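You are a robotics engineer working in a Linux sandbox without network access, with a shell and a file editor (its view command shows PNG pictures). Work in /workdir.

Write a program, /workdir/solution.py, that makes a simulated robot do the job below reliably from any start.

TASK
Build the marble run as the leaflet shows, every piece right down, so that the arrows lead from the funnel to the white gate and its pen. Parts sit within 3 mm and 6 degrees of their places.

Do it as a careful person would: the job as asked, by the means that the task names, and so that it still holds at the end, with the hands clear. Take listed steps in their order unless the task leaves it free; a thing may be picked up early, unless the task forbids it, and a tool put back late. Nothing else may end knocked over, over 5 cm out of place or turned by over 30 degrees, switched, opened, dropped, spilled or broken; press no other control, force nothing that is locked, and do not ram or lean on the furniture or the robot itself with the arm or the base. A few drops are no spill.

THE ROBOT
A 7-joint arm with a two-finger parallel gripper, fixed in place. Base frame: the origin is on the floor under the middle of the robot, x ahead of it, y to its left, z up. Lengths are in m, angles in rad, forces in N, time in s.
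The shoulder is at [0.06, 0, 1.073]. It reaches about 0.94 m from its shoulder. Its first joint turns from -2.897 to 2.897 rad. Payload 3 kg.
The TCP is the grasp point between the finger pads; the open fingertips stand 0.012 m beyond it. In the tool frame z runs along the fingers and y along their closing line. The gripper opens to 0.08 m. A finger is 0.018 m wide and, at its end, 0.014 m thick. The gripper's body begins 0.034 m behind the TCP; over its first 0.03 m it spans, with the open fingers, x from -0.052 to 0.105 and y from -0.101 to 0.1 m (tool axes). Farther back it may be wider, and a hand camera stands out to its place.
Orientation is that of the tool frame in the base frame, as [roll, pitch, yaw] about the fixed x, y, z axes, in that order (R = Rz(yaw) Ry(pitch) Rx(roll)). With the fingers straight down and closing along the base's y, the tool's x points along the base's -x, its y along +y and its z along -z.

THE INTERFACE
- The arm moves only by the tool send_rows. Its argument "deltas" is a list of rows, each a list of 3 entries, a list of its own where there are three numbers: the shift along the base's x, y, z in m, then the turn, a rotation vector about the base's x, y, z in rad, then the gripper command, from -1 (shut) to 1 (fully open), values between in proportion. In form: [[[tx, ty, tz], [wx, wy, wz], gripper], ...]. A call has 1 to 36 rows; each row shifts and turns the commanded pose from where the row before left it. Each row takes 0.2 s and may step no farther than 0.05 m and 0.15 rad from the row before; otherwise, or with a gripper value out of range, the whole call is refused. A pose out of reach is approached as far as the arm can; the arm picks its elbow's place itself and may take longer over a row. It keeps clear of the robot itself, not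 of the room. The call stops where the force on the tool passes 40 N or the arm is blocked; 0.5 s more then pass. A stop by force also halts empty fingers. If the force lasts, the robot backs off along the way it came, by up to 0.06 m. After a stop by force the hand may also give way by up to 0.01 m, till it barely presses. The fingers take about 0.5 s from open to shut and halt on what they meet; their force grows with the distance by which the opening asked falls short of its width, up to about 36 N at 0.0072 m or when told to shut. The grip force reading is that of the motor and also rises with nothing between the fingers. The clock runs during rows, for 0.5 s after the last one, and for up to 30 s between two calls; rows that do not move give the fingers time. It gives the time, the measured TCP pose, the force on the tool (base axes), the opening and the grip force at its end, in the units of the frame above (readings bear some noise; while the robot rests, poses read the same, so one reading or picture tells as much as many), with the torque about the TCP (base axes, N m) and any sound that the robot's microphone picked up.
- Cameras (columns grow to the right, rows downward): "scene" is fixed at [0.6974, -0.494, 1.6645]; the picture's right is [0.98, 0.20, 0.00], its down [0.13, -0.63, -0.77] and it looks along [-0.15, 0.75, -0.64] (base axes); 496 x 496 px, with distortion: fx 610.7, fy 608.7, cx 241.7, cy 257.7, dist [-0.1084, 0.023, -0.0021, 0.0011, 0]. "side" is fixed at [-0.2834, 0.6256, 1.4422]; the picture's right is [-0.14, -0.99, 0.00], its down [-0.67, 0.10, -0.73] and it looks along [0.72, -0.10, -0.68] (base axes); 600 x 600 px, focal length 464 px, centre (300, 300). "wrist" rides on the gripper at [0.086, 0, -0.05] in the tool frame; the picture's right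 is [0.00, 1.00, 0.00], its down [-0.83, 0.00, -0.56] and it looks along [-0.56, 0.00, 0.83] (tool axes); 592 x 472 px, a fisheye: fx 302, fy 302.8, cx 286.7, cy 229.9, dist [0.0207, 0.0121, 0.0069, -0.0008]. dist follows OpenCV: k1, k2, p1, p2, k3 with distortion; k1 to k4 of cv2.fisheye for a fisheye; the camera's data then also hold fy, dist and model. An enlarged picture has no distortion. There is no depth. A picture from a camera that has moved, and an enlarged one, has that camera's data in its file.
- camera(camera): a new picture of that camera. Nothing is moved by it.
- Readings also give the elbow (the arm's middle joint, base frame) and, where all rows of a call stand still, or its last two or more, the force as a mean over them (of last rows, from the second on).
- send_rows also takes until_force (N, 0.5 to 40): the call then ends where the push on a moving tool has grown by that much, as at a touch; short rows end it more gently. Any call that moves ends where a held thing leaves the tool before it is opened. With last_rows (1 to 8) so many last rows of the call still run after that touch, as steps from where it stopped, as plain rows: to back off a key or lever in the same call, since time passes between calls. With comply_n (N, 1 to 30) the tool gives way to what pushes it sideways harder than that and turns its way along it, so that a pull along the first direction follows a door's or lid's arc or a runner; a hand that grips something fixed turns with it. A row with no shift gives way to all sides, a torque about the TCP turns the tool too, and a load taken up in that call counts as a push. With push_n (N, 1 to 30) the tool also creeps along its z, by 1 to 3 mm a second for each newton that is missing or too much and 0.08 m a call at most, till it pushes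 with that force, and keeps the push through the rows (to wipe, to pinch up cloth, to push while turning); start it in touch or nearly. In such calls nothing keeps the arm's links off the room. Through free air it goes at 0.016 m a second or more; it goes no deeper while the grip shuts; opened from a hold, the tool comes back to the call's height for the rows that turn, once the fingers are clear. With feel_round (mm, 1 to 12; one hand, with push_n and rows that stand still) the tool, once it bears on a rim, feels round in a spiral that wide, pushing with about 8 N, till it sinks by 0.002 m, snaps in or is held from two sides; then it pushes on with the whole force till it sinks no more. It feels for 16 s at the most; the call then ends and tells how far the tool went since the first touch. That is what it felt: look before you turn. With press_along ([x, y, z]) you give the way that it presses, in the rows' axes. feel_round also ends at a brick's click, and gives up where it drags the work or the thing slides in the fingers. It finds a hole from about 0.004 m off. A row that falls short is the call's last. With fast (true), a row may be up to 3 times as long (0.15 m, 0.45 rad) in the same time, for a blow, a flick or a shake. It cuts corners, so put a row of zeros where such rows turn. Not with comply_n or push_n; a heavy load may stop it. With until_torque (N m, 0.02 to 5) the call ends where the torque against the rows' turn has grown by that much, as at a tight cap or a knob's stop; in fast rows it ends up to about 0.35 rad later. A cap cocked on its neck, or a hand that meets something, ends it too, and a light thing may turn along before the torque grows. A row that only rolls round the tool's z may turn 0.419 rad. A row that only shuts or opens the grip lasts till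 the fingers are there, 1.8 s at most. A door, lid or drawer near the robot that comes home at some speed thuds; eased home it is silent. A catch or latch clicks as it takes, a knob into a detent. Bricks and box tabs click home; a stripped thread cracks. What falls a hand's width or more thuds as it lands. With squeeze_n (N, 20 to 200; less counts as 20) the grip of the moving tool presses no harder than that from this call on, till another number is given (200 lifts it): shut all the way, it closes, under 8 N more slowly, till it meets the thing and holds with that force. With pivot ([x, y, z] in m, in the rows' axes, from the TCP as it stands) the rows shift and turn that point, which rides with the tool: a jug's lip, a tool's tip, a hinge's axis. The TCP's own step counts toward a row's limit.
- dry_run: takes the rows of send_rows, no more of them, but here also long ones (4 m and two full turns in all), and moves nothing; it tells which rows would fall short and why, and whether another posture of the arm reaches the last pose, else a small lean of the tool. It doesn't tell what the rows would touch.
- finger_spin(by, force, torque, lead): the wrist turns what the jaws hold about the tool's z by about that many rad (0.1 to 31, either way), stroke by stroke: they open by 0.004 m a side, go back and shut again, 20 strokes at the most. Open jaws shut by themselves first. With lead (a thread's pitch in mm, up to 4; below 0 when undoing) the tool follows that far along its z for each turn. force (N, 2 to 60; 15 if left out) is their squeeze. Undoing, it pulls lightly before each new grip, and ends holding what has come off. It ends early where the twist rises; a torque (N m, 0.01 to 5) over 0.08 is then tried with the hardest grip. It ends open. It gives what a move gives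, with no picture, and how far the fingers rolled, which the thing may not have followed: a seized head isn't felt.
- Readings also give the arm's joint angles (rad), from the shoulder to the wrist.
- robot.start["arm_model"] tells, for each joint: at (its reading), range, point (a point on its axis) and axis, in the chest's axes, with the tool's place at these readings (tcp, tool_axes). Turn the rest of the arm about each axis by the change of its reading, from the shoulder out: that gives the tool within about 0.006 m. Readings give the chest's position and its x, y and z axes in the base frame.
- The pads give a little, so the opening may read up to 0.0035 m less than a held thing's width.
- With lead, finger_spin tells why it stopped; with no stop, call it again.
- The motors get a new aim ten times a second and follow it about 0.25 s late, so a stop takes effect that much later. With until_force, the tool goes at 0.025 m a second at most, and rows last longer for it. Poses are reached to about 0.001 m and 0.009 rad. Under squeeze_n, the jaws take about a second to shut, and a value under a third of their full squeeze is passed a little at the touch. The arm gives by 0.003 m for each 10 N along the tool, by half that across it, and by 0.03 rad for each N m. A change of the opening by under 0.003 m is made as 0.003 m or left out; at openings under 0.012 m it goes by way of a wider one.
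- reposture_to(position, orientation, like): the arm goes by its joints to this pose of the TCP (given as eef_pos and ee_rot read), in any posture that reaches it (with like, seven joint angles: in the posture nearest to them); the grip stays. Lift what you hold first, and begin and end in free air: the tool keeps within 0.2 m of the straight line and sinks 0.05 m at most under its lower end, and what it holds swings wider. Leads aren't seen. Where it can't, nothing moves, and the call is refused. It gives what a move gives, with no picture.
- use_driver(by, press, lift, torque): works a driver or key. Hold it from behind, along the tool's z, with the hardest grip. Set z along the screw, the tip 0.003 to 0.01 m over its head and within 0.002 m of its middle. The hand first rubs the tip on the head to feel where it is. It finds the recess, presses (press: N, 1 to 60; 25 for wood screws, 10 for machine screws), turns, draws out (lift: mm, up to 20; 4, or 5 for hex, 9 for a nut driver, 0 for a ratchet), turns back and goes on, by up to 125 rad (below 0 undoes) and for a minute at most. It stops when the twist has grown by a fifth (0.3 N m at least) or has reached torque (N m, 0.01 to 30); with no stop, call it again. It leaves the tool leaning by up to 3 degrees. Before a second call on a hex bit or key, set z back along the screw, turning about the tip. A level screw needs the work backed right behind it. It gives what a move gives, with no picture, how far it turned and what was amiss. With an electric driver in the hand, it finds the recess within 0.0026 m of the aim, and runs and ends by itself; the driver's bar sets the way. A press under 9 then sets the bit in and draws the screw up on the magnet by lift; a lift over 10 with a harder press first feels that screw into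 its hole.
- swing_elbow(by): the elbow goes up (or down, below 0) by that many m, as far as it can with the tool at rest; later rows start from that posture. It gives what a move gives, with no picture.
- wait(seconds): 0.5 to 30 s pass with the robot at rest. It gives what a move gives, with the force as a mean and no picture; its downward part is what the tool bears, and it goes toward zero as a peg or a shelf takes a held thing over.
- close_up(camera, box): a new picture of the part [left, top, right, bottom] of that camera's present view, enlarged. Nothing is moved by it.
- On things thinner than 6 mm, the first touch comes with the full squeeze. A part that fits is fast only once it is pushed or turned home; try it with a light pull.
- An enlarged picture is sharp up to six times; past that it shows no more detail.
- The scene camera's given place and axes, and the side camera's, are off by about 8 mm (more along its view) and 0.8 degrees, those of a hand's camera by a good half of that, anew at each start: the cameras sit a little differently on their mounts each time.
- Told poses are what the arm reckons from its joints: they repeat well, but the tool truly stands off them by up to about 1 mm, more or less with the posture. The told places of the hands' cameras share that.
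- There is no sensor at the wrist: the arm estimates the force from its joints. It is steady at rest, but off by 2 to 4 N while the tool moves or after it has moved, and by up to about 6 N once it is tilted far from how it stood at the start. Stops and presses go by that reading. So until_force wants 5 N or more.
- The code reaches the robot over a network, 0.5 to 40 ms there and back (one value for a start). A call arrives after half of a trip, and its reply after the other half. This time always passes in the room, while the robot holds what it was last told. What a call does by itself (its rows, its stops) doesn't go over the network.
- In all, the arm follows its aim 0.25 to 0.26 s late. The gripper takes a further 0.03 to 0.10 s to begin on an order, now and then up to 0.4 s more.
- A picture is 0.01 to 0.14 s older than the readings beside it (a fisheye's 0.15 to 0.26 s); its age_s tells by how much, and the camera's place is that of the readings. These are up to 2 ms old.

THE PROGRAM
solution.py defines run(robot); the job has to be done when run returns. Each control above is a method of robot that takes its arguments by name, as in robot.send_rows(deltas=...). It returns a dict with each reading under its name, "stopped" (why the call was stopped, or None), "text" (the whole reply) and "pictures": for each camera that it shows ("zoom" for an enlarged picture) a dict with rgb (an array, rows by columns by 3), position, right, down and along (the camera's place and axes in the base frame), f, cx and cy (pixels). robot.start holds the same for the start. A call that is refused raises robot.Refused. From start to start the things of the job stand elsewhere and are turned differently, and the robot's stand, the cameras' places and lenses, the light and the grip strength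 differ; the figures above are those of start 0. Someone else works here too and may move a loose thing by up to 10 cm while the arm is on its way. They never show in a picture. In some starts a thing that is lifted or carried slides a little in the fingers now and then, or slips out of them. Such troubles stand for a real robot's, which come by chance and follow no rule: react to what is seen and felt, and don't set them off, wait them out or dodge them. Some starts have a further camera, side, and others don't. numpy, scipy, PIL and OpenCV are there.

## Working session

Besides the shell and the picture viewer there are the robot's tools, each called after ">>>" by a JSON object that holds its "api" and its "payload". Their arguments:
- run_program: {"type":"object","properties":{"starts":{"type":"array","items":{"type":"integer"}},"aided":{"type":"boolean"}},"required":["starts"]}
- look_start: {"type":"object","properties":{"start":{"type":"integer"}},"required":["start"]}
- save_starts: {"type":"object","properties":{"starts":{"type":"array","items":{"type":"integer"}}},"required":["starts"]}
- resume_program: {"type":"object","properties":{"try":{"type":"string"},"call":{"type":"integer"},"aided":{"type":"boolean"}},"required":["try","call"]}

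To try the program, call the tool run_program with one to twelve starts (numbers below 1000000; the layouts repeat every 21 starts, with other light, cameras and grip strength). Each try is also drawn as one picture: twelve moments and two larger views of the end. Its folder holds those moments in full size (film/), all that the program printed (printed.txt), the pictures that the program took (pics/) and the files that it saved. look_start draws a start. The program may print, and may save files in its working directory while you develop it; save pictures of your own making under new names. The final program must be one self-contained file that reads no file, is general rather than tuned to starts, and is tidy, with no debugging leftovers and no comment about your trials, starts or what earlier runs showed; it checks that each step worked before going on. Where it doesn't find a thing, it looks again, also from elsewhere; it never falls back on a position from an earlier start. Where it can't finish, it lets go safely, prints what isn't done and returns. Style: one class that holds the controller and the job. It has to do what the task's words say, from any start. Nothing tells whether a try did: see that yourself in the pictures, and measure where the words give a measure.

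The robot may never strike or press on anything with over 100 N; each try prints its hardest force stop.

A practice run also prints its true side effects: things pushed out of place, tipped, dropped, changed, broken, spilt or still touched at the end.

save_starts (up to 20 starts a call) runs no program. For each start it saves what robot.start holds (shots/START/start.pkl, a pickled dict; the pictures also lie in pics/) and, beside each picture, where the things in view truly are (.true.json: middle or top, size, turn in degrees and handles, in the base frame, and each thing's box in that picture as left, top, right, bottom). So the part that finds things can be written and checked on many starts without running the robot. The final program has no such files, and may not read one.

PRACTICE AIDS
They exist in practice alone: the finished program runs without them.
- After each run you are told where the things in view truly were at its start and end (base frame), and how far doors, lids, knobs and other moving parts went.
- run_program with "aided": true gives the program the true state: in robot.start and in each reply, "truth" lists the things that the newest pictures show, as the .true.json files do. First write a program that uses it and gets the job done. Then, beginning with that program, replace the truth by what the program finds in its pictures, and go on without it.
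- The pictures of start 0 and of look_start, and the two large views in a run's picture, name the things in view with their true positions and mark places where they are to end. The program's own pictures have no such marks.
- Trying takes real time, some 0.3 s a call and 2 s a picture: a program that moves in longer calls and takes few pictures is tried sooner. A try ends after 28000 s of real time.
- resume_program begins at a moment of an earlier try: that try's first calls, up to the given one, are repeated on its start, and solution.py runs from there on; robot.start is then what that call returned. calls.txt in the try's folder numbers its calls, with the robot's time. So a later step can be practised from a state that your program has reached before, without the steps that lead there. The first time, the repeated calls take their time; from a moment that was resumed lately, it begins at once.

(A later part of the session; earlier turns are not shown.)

>>> {"api": "run_program", "payload": {"starts": [216,228,217,222,226,219,221,223,211,218]}}

```text
start 216: the program ran to its end; ended at 1081 s after 828 calls; force stops 0; side effects: none; picture: runs/029_start216/film.png
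truly, at the start (base frame, m): marble run base middle [0.331, 0.503, 0.765], turned -39.0 degrees; blue marble tube middle [0.134, 0.424, 0.765], turned 140.0 degrees; blue marble tube middle [0.076, 0.646, 0.778], turned 120.0 degrees; white marble gate middle [0.351, 0.326, 0.778], turned -12.0 degrees; blue marble tube middle [0.064, 0.802, 0.772], turned -147.0 degrees; red marble chute middle [0.601, 0.438, 0.778], turned -48.0 degrees; green marble chute middle [0.201, 0.756, 0.778], turned -39.0 degrees; yellow marble tube middle [0.463, 0.302, 0.778], turned -160.0 degrees; orange marble chute middle [0.159, 0.704, 0.778], turned -39.0 degrees; yellow marble tube middle [0.528, 0.139, 0.772], turned 5.0 degrees; purple marble chute middle [0.564, 0.381, 0.778], turned -39.0 degrees; teal marble spire middle [0.0, 0.597, 0.78], turned 27.0 degrees; yellow marble tube middle [0.475, 0.361, 0.778], turned -39.0 degrees; pink marble funnel middle [0.541, 0.306, 0.777], turned -39.0 degrees; blue work board middle [0.335, 0.509, 0.751], turned -39.0 degrees
truly, at the end (base frame, m): marble run base middle [0.331, 0.504, 0.765], turned -39.0 degrees; blue marble tube middle [0.258, 0.6, 0.828], turned -173.0 degrees; blue marble tube middle [0.258, 0.6, 0.79], turned 84.0 degrees; white marble gate middle [0.441, 0.453, 0.79], turned -40.0 degrees; blue marble tube middle [0.349, 0.527, 0.79], turned -74.0 degrees; red marble chute middle [0.395, 0.49, 0.828], turned -39.0 degrees; green marble chute middle [0.303, 0.564, 0.866], turned -39.0 degrees; yellow marble tube middle [0.441, 0.454, 0.904], turned 141.0 degrees; orange marble chute middle [0.303, 0.564, 0.905], turned 141.0 degrees; yellow marble tube middle [0.441, 0.454, 0.981], turned -81.0 degrees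; purple marble chute middle [0.395, 0.491, 0.943], turned 141.0 degrees; teal marble spire middle [0.258, 0.6, 0.945], turned 38.0 degrees; yellow marble tube middle [0.441, 0.454, 0.866], turned -77.0 degrees; pink marble funnel middle [0.441, 0.453, 1.019], turned -79.0 degrees; blue work board middle [0.335, 0.509, 0.751], turned -39.0 degrees
The marble run is built.

start 228: the program ran to its end; ended at 2086 s after 1504 calls; force stops 0; side effects: none; picture: runs/029_start228/film.png
truly, at the start (base frame, m): marble run base middle [0.513, -0.196, 0.751], turned 146.0 degrees; blue marble tube middle [0.451, 0.183, 0.764], turned 96.0 degrees; blue marble tube middle [0.511, 0.049, 0.764], turned -124.0 degrees; white marble gate middle [0.407, -0.351, 0.764], turned -148.0 degrees; blue marble tube middle [0.442, 0.091, 0.764], turned 160.0 degrees; red marble chute middle [0.695, -0.446, 0.762], turned 165.0 degrees; green marble chute middle [0.689, 0.063, 0.764], turned -95.0 degrees; yellow marble tube middle [0.402, -0.468, 0.764], turned 137.0 degrees; orange marble chute middle [0.617, 0.109, 0.764], turned -107.0 degrees; yellow marble tube middle [0.391, -0.597, 0.752], turned 176.0 degrees; purple marble chute middle [0.575, -0.454, 0.764], turned -95.0 degrees; teal marble spire middle [0.444, 0.0, 0.766], turned 30.0 degrees; yellow marble tube middle [0.703, -0.515, 0.758], turned -154.0 degrees; pink marble funnel middle [0.476, -0.443, 0.763], turned -179.0 degrees; blue work board middle [0.556, -0.189, 0.738], turned -95.0 degrees
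truly, at the end (base frame, m): marble run base middle [0.513, -0.196, 0.751], turned 146.0 degrees; blue marble tube middle [0.59, -0.28, 0.811], turned -24.0 degrees; blue marble tube middle [0.59, -0.28, 0.775], turned 113.0 degrees; white marble gate middle [0.405, -0.157, 0.775], turned 146.0 degrees; blue marble tube middle [0.498, -0.219, 0.775], turned 27.0 degrees; red marble chute middle [0.451, -0.187, 0.811], turned 146.0 degrees; green marble chute middle [0.544, -0.249, 0.848], turned 146.0 degrees; yellow marble tube middle [0.405, -0.157, 0.848], turned -101.0 degrees; orange marble chute middle [0.544, -0.25, 0.884], turned -34.0 degrees; yellow marble tube middle [0.405, -0.157, 0.884], turned 112.0 degrees; purple marble chute middle [0.452, -0.187, 0.921], turned -34.0 degrees; teal marble spire middle [0.59, -0.281, 0.923], turned -123.0 degrees; yellow marble tube middle [0.703, -0.515, 0.758], turned -154.0 degrees; pink marble funnel middle [0.476, -0.443, 0.763], turned -179.0 degrees; pink t-shirt middle [0.744, -0.708, 0.767], its own corners (two of the hem, then the upper outer ends) [[0.741, -0.787, 0.737], [0.739, -0.715, 0.737], [0.847, -0.67, 0.736], [0.662, -0.755, 0.736]], the middle of its top edge [0.775, -0.627, 0.74], 20% lying open; blue work board middle [0.556, -0.189, 0.738], turned -95.0 degrees
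Setback: there is no way to take the yellow tube.
Setback: there is no way to take the yellow tube.
Setback: there is no way to take the yellow tube.
Setback: there is no way to take the yellow tube.
Setback: there is no way to take the yellow tube.
Setback: there is no way to take the yellow tube.
Setback: there is no way to take the yellow tube.
Setback: there is no way to take the yellow tube.
Setback: there is no way to take the yellow tube.
Setback: there is no way to take the yellow tube.
Setback: there is no way to take the yellow tube.
Setback: there is no way to take the yellow tube.
Setback: there is no way to take the yellow tube.
Not built in: yellow tube, pink funnel.

start 217: the program ran to its end; ended at 1050 s after 786 calls; force stops 0; side effects: none; picture: runs/029_start217/film.png
truly, at the start (base frame, m): marble run base middle [0.455, 0.327, 0.756], turned -52.0 degrees; blue marble tube middle [0.293, 0.296, 0.769], turned -50.0 degrees; blue marble tube middle [0.586, 0.386, 0.769], turned -63.0 degrees; white marble gate middle [0.457, 0.085, 0.769], turned -96.0 degrees; blue marble tube middle [0.232, 0.658, 0.763], turned 67.0 degrees; red marble chute middle [0.714, 0.22, 0.769], turned 93.0 degrees; green marble chute middle [0.394, 0.6, 0.769], turned -52.0 degrees; yellow marble tube middle [0.443, 0.177, 0.769], turned -142.0 degrees; orange marble chute middle [0.273, 0.502, 0.769], turned 25.0 degrees; yellow marble tube middle [0.615, -0.09, 0.763], turned 5.0 degrees; purple marble chute middle [0.652, 0.161, 0.769], turned -52.0 degrees; teal marble spire middle [0.398, 0.223, 0.771], turned -34.0 degrees; yellow marble tube middle [0.66, 0.353, 0.763], turned 44.0 degrees; pink marble funnel middle [0.575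, 0.128, 0.768], turned 173.0 degrees; blue work board middle [0.46, 0.331, 0.744], turned -52.0 degrees
truly, at the end (base frame, m): marble run base middle [0.455, 0.327, 0.756], turned -52.0 degrees; blue marble tube middle [0.409, 0.428, 0.779], turned -133.0 degrees; blue marble tube middle [0.476, 0.344, 0.779], turned 113.0 degrees; white marble gate middle [0.542, 0.259, 0.779], turned -51.0 degrees; blue marble tube middle [0.41, 0.428, 0.814], turned 40.0 degrees; red marble chute middle [0.51, 0.301, 0.814], turned -52.0 degrees; green marble chute middle [0.443, 0.386, 0.85], turned -52.0 degrees; yellow marble tube middle [0.543, 0.259, 0.85], turned 168.0 degrees; orange marble chute middle [0.443, 0.386, 0.885], turned 129.0 degrees; yellow marble tube middle [0.543, 0.26, 0.955], turned -18.0 degrees; purple marble chute middle [0.509, 0.302, 0.92], turned 128.0 degrees; teal marble spire middle [0.409, 0.429, 0.922], turned -86.0 degrees; yellow marble tube middle [0.543, 0.26, 0.885], turned -1.0 degrees; pink marble funnel middle [0.543, 0.26, 0.989], turned 132.0 degrees; blue work board middle [0.461, 0.331, 0.744], turned -52.0 degrees
The marble run is built.

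start 222: the program ran to its end; ended at 2295 s after 1509 calls; force stops 0; side effects: marble tube2 on the floor; picture: runs/029_start222/film.png
truly, at the start (base frame, m): marble run base middle [0.449, 0.484, 0.753], turned -42.0 degrees; blue marble tube middle [0.344, 0.363, 0.759], turned -30.0 degrees; blue marble tube middle [0.199, 0.652, 0.765], turned -69.0 degrees; white marble gate middle [0.448, 0.273, 0.759], turned -93.0 degrees; blue marble tube middle [0.225, 0.449, 0.753], turned -132.0 degrees; red marble chute middle [0.588, 0.584, 0.762], turned -127.0 degrees; green marble chute middle [0.286, 0.786, 0.765], turned -39.0 degrees; yellow marble tube middle [0.642, 0.158, 0.765], turned -75.0 degrees; orange marble chute middle [0.282, 0.699, 0.765], turned -42.0 degrees; yellow marble tube middle [0.539, 0.18, 0.759], turned -156.0 degrees; purple marble chute middle [0.658, 0.53, 0.762], turned -125.0 degrees; teal marble spire middle [0.155, 0.716, 0.767], turned -169.0 degrees; yellow marble tube middle [0.594, 0.367, 0.765], turned 74.0 degrees; pink marble funnel middle [0.656, 0.269, 0.764], turned -42.0 degrees
truly, at the end (base frame, m): marble run base middle [0.449, 0.485, 0.753], turned -42.0 degrees; blue marble tube middle [0.39, 0.572, 0.775], turned -79.0 degrees; blue marble tube middle [0.334, 1.247, 0.013], turned 137.0 degrees; white marble gate middle [0.543, 0.436, 0.775], turned -43.0 degrees; blue marble tube middle [0.466, 0.504, 0.775], turned 65.0 degrees; red marble chute middle [0.588, 0.584, 0.762], turned -127.0 degrees; green marble chute middle [0.286, 0.786, 0.765], turned -39.0 degrees; yellow marble tube middle [0.642, 0.158, 0.765], turned -75.0 degrees; orange marble chute middle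 [0.282, 0.699, 0.765], turned -42.0 degrees; yellow marble tube middle [0.539, 0.18, 0.759], turned -156.0 degrees; purple marble chute middle [0.658, 0.53, 0.762], turned -125.0 degrees; teal marble spire middle [0.155, 0.716, 0.767], turned -169.0 degrees; yellow marble tube middle [0.594, 0.367, 0.765], turned 74.0 degrees; pink marble funnel middle [0.656, 0.269, 0.764], turned -42.0 degrees; blue work board middle [0.454, 0.489, 0.741], turned -42.0 degrees; marble run leaflet middle [0.465, 0.927, 0.871], turned -47.0 degrees
Setback: the blue tube isn't in the hand.
Setback: the arm was held up on its way.
Setback: no blue tube was found.
Setback: no blue tube was found.
Setback: no blue tube was found.
Setback: no blue tube was found.
Setback: no blue tube was found.
Setback: no blue tube was found.
Setback: no blue tube was found.
Setback: no blue tube was found.
Setback: no blue tube was found.
Setback: no blue tube was found.
Not built in: blue tube, red chute, green chute, yellow tube, orange chute, yellow tube, teal spire, purple chute, yellow tube, pink funnel.

start 226: the program ran to its end; ended at 1323 s after 962 calls; force stops 0; side effects: none; picture: runs/029_start226/film.png
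truly, at the start (base frame, m): marble run base middle [0.335, 0.419, 0.758], turned -41.0 degrees; blue marble tube middle [0.135, 0.438, 0.771], turned 163.0 degrees; blue marble tube middle [0.484, 0.479, 0.771], turned 28.0 degrees; white marble gate middle [0.39, 0.239, 0.771], turned 48.0 degrees; blue marble tube middle [-0.023, 0.61, 0.766], turned -56.0 degrees; red marble chute middle [0.607, 0.398, 0.769], turned 159.0 degrees; green marble chute middle [0.228, 0.676, 0.771], turned -41.0 degrees; yellow marble tube middle [0.425, 0.119, 0.766], turned -146.0 degrees; orange marble chute middle [0.135, 0.609, 0.771], turned 56.0 degrees; yellow marble tube middle [0.548, 0.041, 0.758], turned -53.0 degrees; purple marble chute middle [0.557, 0.293, 0.771], turned -41.0 degrees; teal marble spire middle [0.087, 0.501, 0.773], turned 128.0 degrees; yellow marble tube middle [0.593, 0.108, 0.766], turned 81.0 degrees; pink marble funnel middle [0.502, 0.25, 0.77], turned 159.0 degrees; blue work board middle [0.34, 0.425, 0.744], turned -41.0 degrees
truly, at the end (base frame, m): marble run base middle [0.335, 0.419, 0.758], turned -41.0 degrees; blue marble tube middle [0.266, 0.519, 0.783], turned -130.0 degrees; blue marble tube middle [0.355, 0.441, 0.783], turned 24.0 degrees; white marble gate middle [0.443, 0.363, 0.783], turned -40.0 degrees; blue marble tube middle [0.266, 0.519, 0.822], turned -111.0 degrees; red marble chute middle [0.399, 0.402, 0.822], turned -42.0 degrees; green marble chute middle [0.311, 0.481, 0.86], turned -41.0 degrees; yellow marble tube middle [0.443, 0.363, 0.86], turned 143.0 degrees; orange marble chute middle [0.311, 0.481, 0.899], turned 139.0 degrees; yellow marble tube middle [0.443, 0.363, 0.976], turned 36.0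 degrees; purple marble chute middle [0.399, 0.402, 0.937], turned 138.0 degrees; teal marble spire middle [0.266, 0.52, 0.939], turned 96.0 degrees; yellow marble tube middle [0.442, 0.363, 0.899], turned 46.0 degrees; pink marble funnel middle [0.443, 0.362, 1.013], turned 118.0 degrees; blue work board middle [0.34, 0.425, 0.744], turned -41.0 degrees
Setback: the blue tube sits oddly in the hand.
Setback: the blue tube isn't where it was.
Setback: the red chute isn't in the hand.
The marble run is built.

start 219: the program ran to its end; ended at 1210 s after 877 calls; force stops 0; side effects: none; picture: runs/029_start219/film.png
truly, at the start (base frame, m): marble run base middle [0.466, 0.333, 0.758], turned -52.0 degrees; blue marble tube middle [0.344, 0.3, 0.771], turned 78.0 degrees; blue marble tube middle [0.265, 0.627, 0.771], turned -175.0 degrees; white marble gate middle [0.482, 0.144, 0.771], turned 4.0 degrees; blue marble tube middle [0.198, 0.476, 0.771], turned -21.0 degrees; red marble chute middle [0.693, 0.295, 0.771], turned -49.0 degrees; green marble chute middle [0.4, 0.606, 0.771], turned -52.0 degrees; yellow marble tube middle [0.513, 0.051, 0.771], turned 36.0 degrees; orange marble chute middle [0.309, 0.549, 0.771], turned 29.0 degrees; yellow marble tube middle [0.578, -0.094, 0.758], turned 85.0 degrees; purple marble chute middle [0.782, 0.155, 0.769], turned -133.0 degrees; teal marble spire middle [0.295, 0.755, 0.755], turned -2.0 degrees; yellow marble tube middle [0.695, -0.019, 0.758], turned 33.0 degrees; pink marble funnel middle [0.623, 0.097, 0.77], turned -52.0 degrees; blue work board middle [0.471, 0.337, 0.745], turned -52.0 degrees
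truly, at the end (base frame, m): marble run base middle [0.466, 0.333, 0.758], turned -52.0 degrees; blue marble tube middle [0.417, 0.443, 0.783], turned 26.0 degrees; blue marble tube middle [0.417, 0.444, 0.821], turned 171.0 degrees; white marble gate middle [0.562, 0.26, 0.783], turned -51.0 degrees; blue marble tube middle [0.49, 0.352, 0.783], turned -81.0 degrees; red marble chute middle [0.526, 0.306, 0.821], turned -52.0 degrees; green marble chute middle [0.454, 0.398, 0.859], turned -51.0 degrees; yellow marble tube middle [0.562, 0.26, 0.859], turned -14.0 degrees; orange marble chute middle [0.455, 0.398, 0.898], turned 128.0 degrees; yellow marble tube middle [0.562, 0.259, 0.974], turned -137.0 degrees; purple marble chute middle [0.526, 0.305, 0.936], turned 128.0 degrees; teal marble spire middle [0.419, 0.444, 0.938], turned -179.0 degrees; yellow marble tube middle [0.562, 0.26, 0.898], turned -88.0 degrees; pink marble funnel middle [0.562, 0.259, 1.011], turned -14.0 degrees; blue work board middle [0.472, 0.337, 0.745], turned -52.0 degrees; marble run leaflet middle [0.572, 0.708, 0.874], turned -51.0 degrees
The marble run is built.

start 221: the program ran to its end; ended at 1070 s after 805 calls; force stops 0; side effects: none; picture: runs/029_start221/film.png
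truly, at the start (base frame, m): marble run base middle [0.691, -0.047, 0.751], turned -84.0 degrees; blue marble tube middle [0.565, 0.132, 0.763], turned 127.0 degrees; blue marble tube middle [0.648, 0.15, 0.763], turned -84.0 degrees; white marble gate middle [0.522, -0.238, 0.751], turned 99.0 degrees; blue marble tube middle [0.571, 0.057, 0.763], turned -96.0 degrees; red marble chute middle [0.904, -0.322, 0.761], turned -51.0 degrees; green marble chute middle [0.783, 0.222, 0.763], turned -84.0 degrees; yellow marble tube middle [0.567, -0.152, 0.763], turned -67.0 degrees; orange marble chute middle [0.665, 0.273, 0.763], turned 101.0 degrees; yellow marble tube middle [0.597, -0.456, 0.757], turned -30.0 degrees; purple marble chute middle [0.855, -0.152, 0.761], turned 149.0 degrees; teal marble spire middle [0.565, 0.341, 0.759], turned -119.0 degrees; yellow marble tube middle [0.764, -0.319, 0.763], turned -72.0 degrees; pink marble funnel middle [0.668, -0.304, 0.762], turned 118.0 degrees
truly, at the end (base frame, m): marble run base middle [0.691, -0.047, 0.751], turned -84.0 degrees; blue marble tube middle [0.706, 0.056, 0.806], turned 43.0 degrees; blue marble tube middle [0.706, 0.057, 0.773], turned -180.0 degrees; white marble gate middle [0.728, -0.146, 0.773], turned -84.0 degrees; blue marble tube middle [0.716, -0.045, 0.773], turned -173.0 degrees; red marble chute middle [0.722, -0.096, 0.806], turned -84.0 degrees; green marble chute middle [0.711, 0.006, 0.84], turned -84.0 degrees; yellow marble tube middle [0.728, -0.147, 0.84], turned 135.0 degrees; orange marble chute middle [0.712, 0.006, 0.873], turned 96.0 degrees; yellow marble tube middle [0.728, -0.146, 0.939], turned -122.0 degrees; purple marble chute middle [0.723, -0.096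, 0.906], turned 96.0 degrees; teal marble spire middle [0.706, 0.057, 0.908], turned 162.0 degrees; yellow marble tube middle [0.728, -0.146, 0.873], turned -151.0 degrees; pink marble funnel middle [0.728, -0.147, 0.972], turned 35.0 degrees; blue work board middle [0.699, -0.046, 0.739], turned -84.0 degrees; marble run leaflet middle [0.962, 0.238, 0.869], turned -90.0 degrees
The marble run is built.

start 223: the program ran to its end; ended at 2784 s after 1855 calls; force stops 0; side effects: none; picture: runs/029_start223/film.png
truly, at the start (base frame, m): marble run base middle [0.435, 0.368, 0.764], turned -45.0 degrees; blue marble tube middle [0.108, 0.509, 0.777], turned 128.0 degrees; blue marble tube middle [0.242, 0.495, 0.777], turned 53.0 degrees; white marble gate middle [0.392, 0.144, 0.765], turned 136.0 degrees; blue marble tube middle [0.235, 0.389, 0.777], turned -26.0 degrees; red marble chute middle [0.628, 0.373, 0.777], turned -29.0 degrees; green marble chute middle [0.341, 0.632, 0.777], turned -45.0 degrees; yellow marble tube middle [0.47, 0.077, 0.765], turned -53.0 degrees; orange marble chute middle [0.293, 0.584, 0.777], turned -45.0 degrees; yellow marble tube middle [0.626, -0.018, 0.771], turned 84.0 degrees; purple marble chute middle [0.732, 0.259, 0.774], turned -156.0 degrees; teal marble spire middle [0.137, 0.668, 0.761], turned -130.0 degrees; yellow marble tube middle [0.601, 0.221, 0.777], turned -108.0 degrees; pink marble funnel middle [0.616, 0.15, 0.776], turned -45.0 degrees; blue work board middle [0.44, 0.373, 0.752], turned -45.0 degrees
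truly, at the end (base frame, m): marble run base middle [0.434, 0.368, 0.764], turned -45.0 degrees; blue marble tube middle [0.376, 0.468, 0.824], turned 84.0 degrees; blue marble tube middle [0.377, 0.465, 0.788], turned -4.0 degrees; white marble gate middle [0.53, 0.31, 0.787], turned -47.0 degrees; blue marble tube middle [0.454, 0.387, 0.787], turned -61.0 degrees; red marble chute middle [0.492, 0.349, 0.823], turned -45.0 degrees; green marble chute middle [0.413, 0.433, 0.863], turned -45.0 degrees; yellow marble tube middle [0.47, 0.077, 0.765], turned -53.0 degrees; orange marble chute middle [0.413, 0.435, 0.899], turned 135.0 degrees; yellow marble tube middle [0.53, 0.31, 0.894], turned -123.0 degrees; purple marble chute middle [0.732, 0.259, 0.774], turned -156.0 degrees; teal marble spire middle [0.167, 0.57, 0.767], turned -66.0 degrees; yellow marble tube middle [0.53, 0.31, 0.858], turned -162.0 degrees; pink marble funnel middle [0.616, 0.15, 0.776], turned -45.0 degrees; blue work board middle [0.44, 0.373, 0.752], turned -45.0 degrees; marble run leaflet middle [0.483, 0.811, 0.882], turned -50.0 degrees
Setback: the teal spire sits oddly in the hand.
Setback: no blue tube was found.
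Setback: no blue tube was found.
Setback: no blue tube was found.
Setback: no blue tube was found.
Setback: no blue tube was found.
Setback: no blue tube was found.
Setback: no blue tube was found.
Setback: no blue tube was found.
Setback: no blue tube was found.
Not built in: blue tube, blue tube, green chute, orange chute, teal spire, purple chute, yellow tube, pink funnel.

start 211: the program ran to its end; ended at 3374 s after 2283 calls; force stops 0; side effects: marble tube9 on the floor; picture: runs/029_start211/film.png
truly, at the start (base frame, m): marble run base middle [0.448, 0.392, 0.765], turned -44.0 degrees; blue marble tube middle [0.236, 0.704, 0.778], turned -137.0 degrees; blue marble tube middle [0.26, 0.562, 0.778], turned 88.0 degrees; white marble gate middle [0.457, 0.191, 0.778], turned -104.0 degrees; blue marble tube middle [0.144, 0.574, 0.778], turned 47.0 degrees; red marble chute middle [0.676, 0.402, 0.776], turned 111.0 degrees; green marble chute middle [0.387, 0.652, 0.778], turned 135.0 degrees; yellow marble tube middle [0.531, 0.149, 0.778], turned 66.0 degrees; orange marble chute middle [0.577, 0.505, 0.776], turned -130.0 degrees; yellow marble tube middle [0.427, 0.264, 0.778], turned -158.0 degrees; purple marble chute middle [0.778, 0.171, 0.776], turned -47.0 degrees; teal marble spire middle [0.359, 0.329, 0.781], turned -16.0 degrees; yellow marble tube middle [0.595, 0.254, 0.778], turned -67.0 degrees; pink marble funnel middle [0.656, 0.18, 0.777], turned 178.0 degrees; blue work board middle [0.453, 0.397, 0.752], turned -44.0 degrees
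truly, at the end (base frame, m): marble run base middle [0.448, 0.392, 0.765], turned -44.0 degrees; blue marble tube middle [0.386, 0.493, 0.828], turned -170.0 degrees; blue marble tube middle [0.385, 0.493, 0.79], turned 115.0 degrees; white marble gate middle [0.552, 0.332, 0.79], turned -44.0 degrees; blue marble tube middle [0.468, 0.413, 0.79], turned -3.0 degrees; red marble chute middle [0.51, 0.372, 0.828], turned -44.0 degrees; green marble chute middle [0.427, 0.453, 0.866], turned -44.0 degrees; yellow marble tube middle [0.551, 0.332, 0.903], turned 20.0 degrees; orange marble chute middle [0.427, 0.453, 0.903], turned 136.0 degrees; yellow marble tube middle [0.236, -0.132, 0.026], turned 11.0 degrees; purple marble chute middle [0.51, 0.372, 0.941], turned 136.0 degrees; teal marble spire middle [0.385, 0.493, 0.943], turned -47.0 degrees; yellow marble tube middle [0.551, 0.332, 0.866], turned -112.0 degrees; pink marble funnel middle [0.656, 0.18, 0.777], turned 178.0 degrees
Setback: no red chute was found.
Setback: the yellow tube isn't in the hand.
Setback: the yellow tube isn't where it was.
Setback: no yellow tube was found.
Setback: the yellow tube isn't where it was.
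Setback: no yellow tube was found.
Setback: no yellow tube was found.
Setback: no yellow tube was found.
Setback: no yellow tube was found.
Setback: no yellow tube was found.
Setback: no yellow tube was found.
Setback: no yellow tube was found.
Not built in: yellow tube, pink funnel.

start 218: the program ran to its end; ended at 1032 s after 788 calls; force stops 0; side effects: none; picture: runs/029_start218/film.png
truly, at the start (base frame, m): marble run base middle [0.407, 0.433, 0.755], turned -39.0 degrees; blue marble tube middle [0.103, 0.524, 0.767], turned -105.0 degrees; blue marble tube middle [0.154, 0.592, 0.767], turned 79.0 degrees; white marble gate middle [0.511, 0.139, 0.761], turned -101.0 degrees; blue marble tube middle [0.22, 0.425, 0.767], turned 67.0 degrees; red marble chute middle [0.699, 0.443, 0.764], turned 28.0 degrees; green marble chute middle [0.27, 0.69, 0.767], turned -39.0 degrees; yellow marble tube middle [0.419, 0.211, 0.761], turned 54.0 degrees; orange marble chute middle [0.229, 0.639, 0.767], turned -39.0 degrees; yellow marble tube middle [0.372, 0.248, 0.761], turned -25.0 degrees; purple marble chute middle [0.647, 0.305, 0.767], turned -39.0 degrees; teal marble spire middle [0.123, 0.796, 0.752], turned 94.0 degrees; yellow marble tube middle [0.591, 0.451, 0.767], turned 68.0 degrees; pink marble funnel middle [0.625, 0.23, 0.766], turned -39.0 degrees
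truly, at the end (base frame, m): marble run base middle [0.407, 0.434, 0.755], turned -39.0 degrees; blue marble tube middle [0.341, 0.521, 0.812], turned -129.0 degrees; blue marble tube middle [0.423, 0.455, 0.777], turned 44.0 degrees; white marble gate middle [0.506, 0.389, 0.777], turned -39.0 degrees; blue marble tube middle [0.341, 0.521, 0.777], turned 51.0 degrees; red marble chute middle [0.465, 0.422, 0.812], turned -39.0 degrees; green marble chute middle [0.383, 0.488, 0.846], turned -39.0 degrees; yellow marble tube middle [0.507, 0.39, 0.95], turned 54.0 degrees; orange marble chute middle [0.382, 0.488, 0.881], turned 141.0 degrees; yellow marble tube middle [0.506, 0.389, 0.881], turned -70.0 degrees; purple marble chute middle [0.465, 0.422, 0.915], turned 142.0 degrees; teal marble spire middle [0.342, 0.521, 0.917], turned 26.0 degrees; yellow marble tube middle [0.506, 0.389, 0.846], turned 10.0 degrees; pink marble funnel middle [0.507, 0.39, 0.983], turned -78.0 degrees; blue work board middle [0.411, 0.439, 0.742], turned -39.0 degrees
The marble run is built.
```

```bash
cd /workdir && ls && ls runs | tail -30 && wc -l src/* && cat build.sh && cat lg.py
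```

```text
build.sh
dev.py
ed.py
exp
lg.py
mont.py
pics
runs
shots
solution.py
src
start0
tools_truth.py
025_start12
025_start16
025_start18
025_start6
025_start7
025_start8
026_start111
026_start112
026_start113
026_start117
026_start121
026_start123
026_start19
027_start111
027_start123
027_start16
027_start22
027_start7
027_start8
028_start0
029_start211
029_start216
029_start217
029_start218
029_start219
029_start221
029_start222
029_start223
029_start226
029_start228
  250 src/a_geometry.py
  116 src/b_camera.py
  262 src/c_find.py
  157 src/c_fit.py
   78 src/c_hold.py
  213 src/d_arm.py
  197 src/e_look.py
  303 src/f_job.py
 1576 total
cd /workdir; cat src/a_geometry.py src/b_camera.py src/c_fit.py src/c_find.py src/c_hold.py src/d_arm.py src/e_look.py src/f_job.py > solution.py
[ "$1" = dev ] && cat exp/devlog.py >> solution.py; python -m py_compile solution.py; rm -rf __pycache__
[ -n "$2" ] && sed -i "s/^FAULT=0.0/FAULT=$2/" solution.py; true
# compact view of run logs: python lg.py 010 [start]
import sys,glob,re
def nums(t): return [float(x) for x in re.findall(r'-?\d+\.\d+',t)]
brief='-b' in sys.argv; A=[a for a in sys.argv[1:] if a[0]!='-']
for f in sorted(glob.glob(f'/workdir/runs/{A[0]}_start{A[1] if len(A)>1 else "*"}/log.txt'),key=lambda f:int(f.split('start')[1].split('/')[0])):
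    print('==',f.split('/')[3]); cur=''; odd=False; lo={}; worst=[0,0]
    def flush():
        global cur,odd
        if cur and (odd or not brief): print(cur)
        cur=''; odd=False
    for l in open(f):
        t=l.split(None,1)[1].strip() if l[0]=='[' else l.rstrip(); w=t.split()
        if not w: continue
        if w[0]=='refit':
            n=nums(t); k=w[1][:4]; lo[k]=min(lo.get(k,1),n[0]) 
            if (k=='poli' and n[0]<.55) or (n[0]<.4 and k not in('sock','find','show') and not t.endswith('[]')): cur+=f' <{k} {w[2]} {n[0]} {max(map(abs,n[1:4]))} {t[t.rindex("["):]}>'; odd=True
        elif w[0]=='PLAN':
            flush(); cur=t if w[1]=='none' else f"{w[1]} {w[2]} t{w[8]} {'fin' if 'final' in t else 'park'} {t[t.index('leans')+6:t.index('clock')]}"; odd=('final' not in t or int(w[8])>20) and '-q' not in sys.argv
        elif w[0]=='lower': n=nums(t); cur+=f' L{n[0]}'; odd|=abs(n[0])>2.5
        elif w[0]=='swing': lo['swings']=lo.get('swings',0)+1
        elif w[0]=='flipped': lo['flipped']=lo.get('flipped',0)+1
        elif t.startswith('follow True') or w[0]=='app' or "t in the hand" in t: pass
        elif w[0]=='DROP': cur+=f' DROP z{nums(t)[2]:.0f}'; odd=True
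        elif w[0]=='grip': cur+=f' w{float(w[1])*1e3:.1f}'
        elif w[0]=='track':
            n=nums(t); lo['track']=min(lo.get('track',1),n[-1])
            if max(map(abs,n[:3]))>2.5 or w[1]!='True': cur+=' <'+t+'>'; odd=True
        elif w[0]=='seated':
            n=nums(t); d=sum(x*x for x in n[:3])**.5; cur+=f' seat{n[:3]}'+(f' yaw{n[5]}' if w[2] in('white','red','green','orange','purple') else '')+('' if w[3]=='True' else ' NOT'); odd|=w[3]!='True'; worst[0]=max(worst[0],round(d,1))
            if w[2]=='white': worst[1]=n[5]
        elif w[0]=='SURVEY': flush(); (brief and t.endswith('[]')) or print('SURVEY',t[t.index('scale'):])
        else: flush(); print(l.strip()[:200].replace("'",''))
    flush(); print('   min',*[f'{k} {v}' for k,v in lo.items() if k not in('_','meas')],'worst',worst)
```

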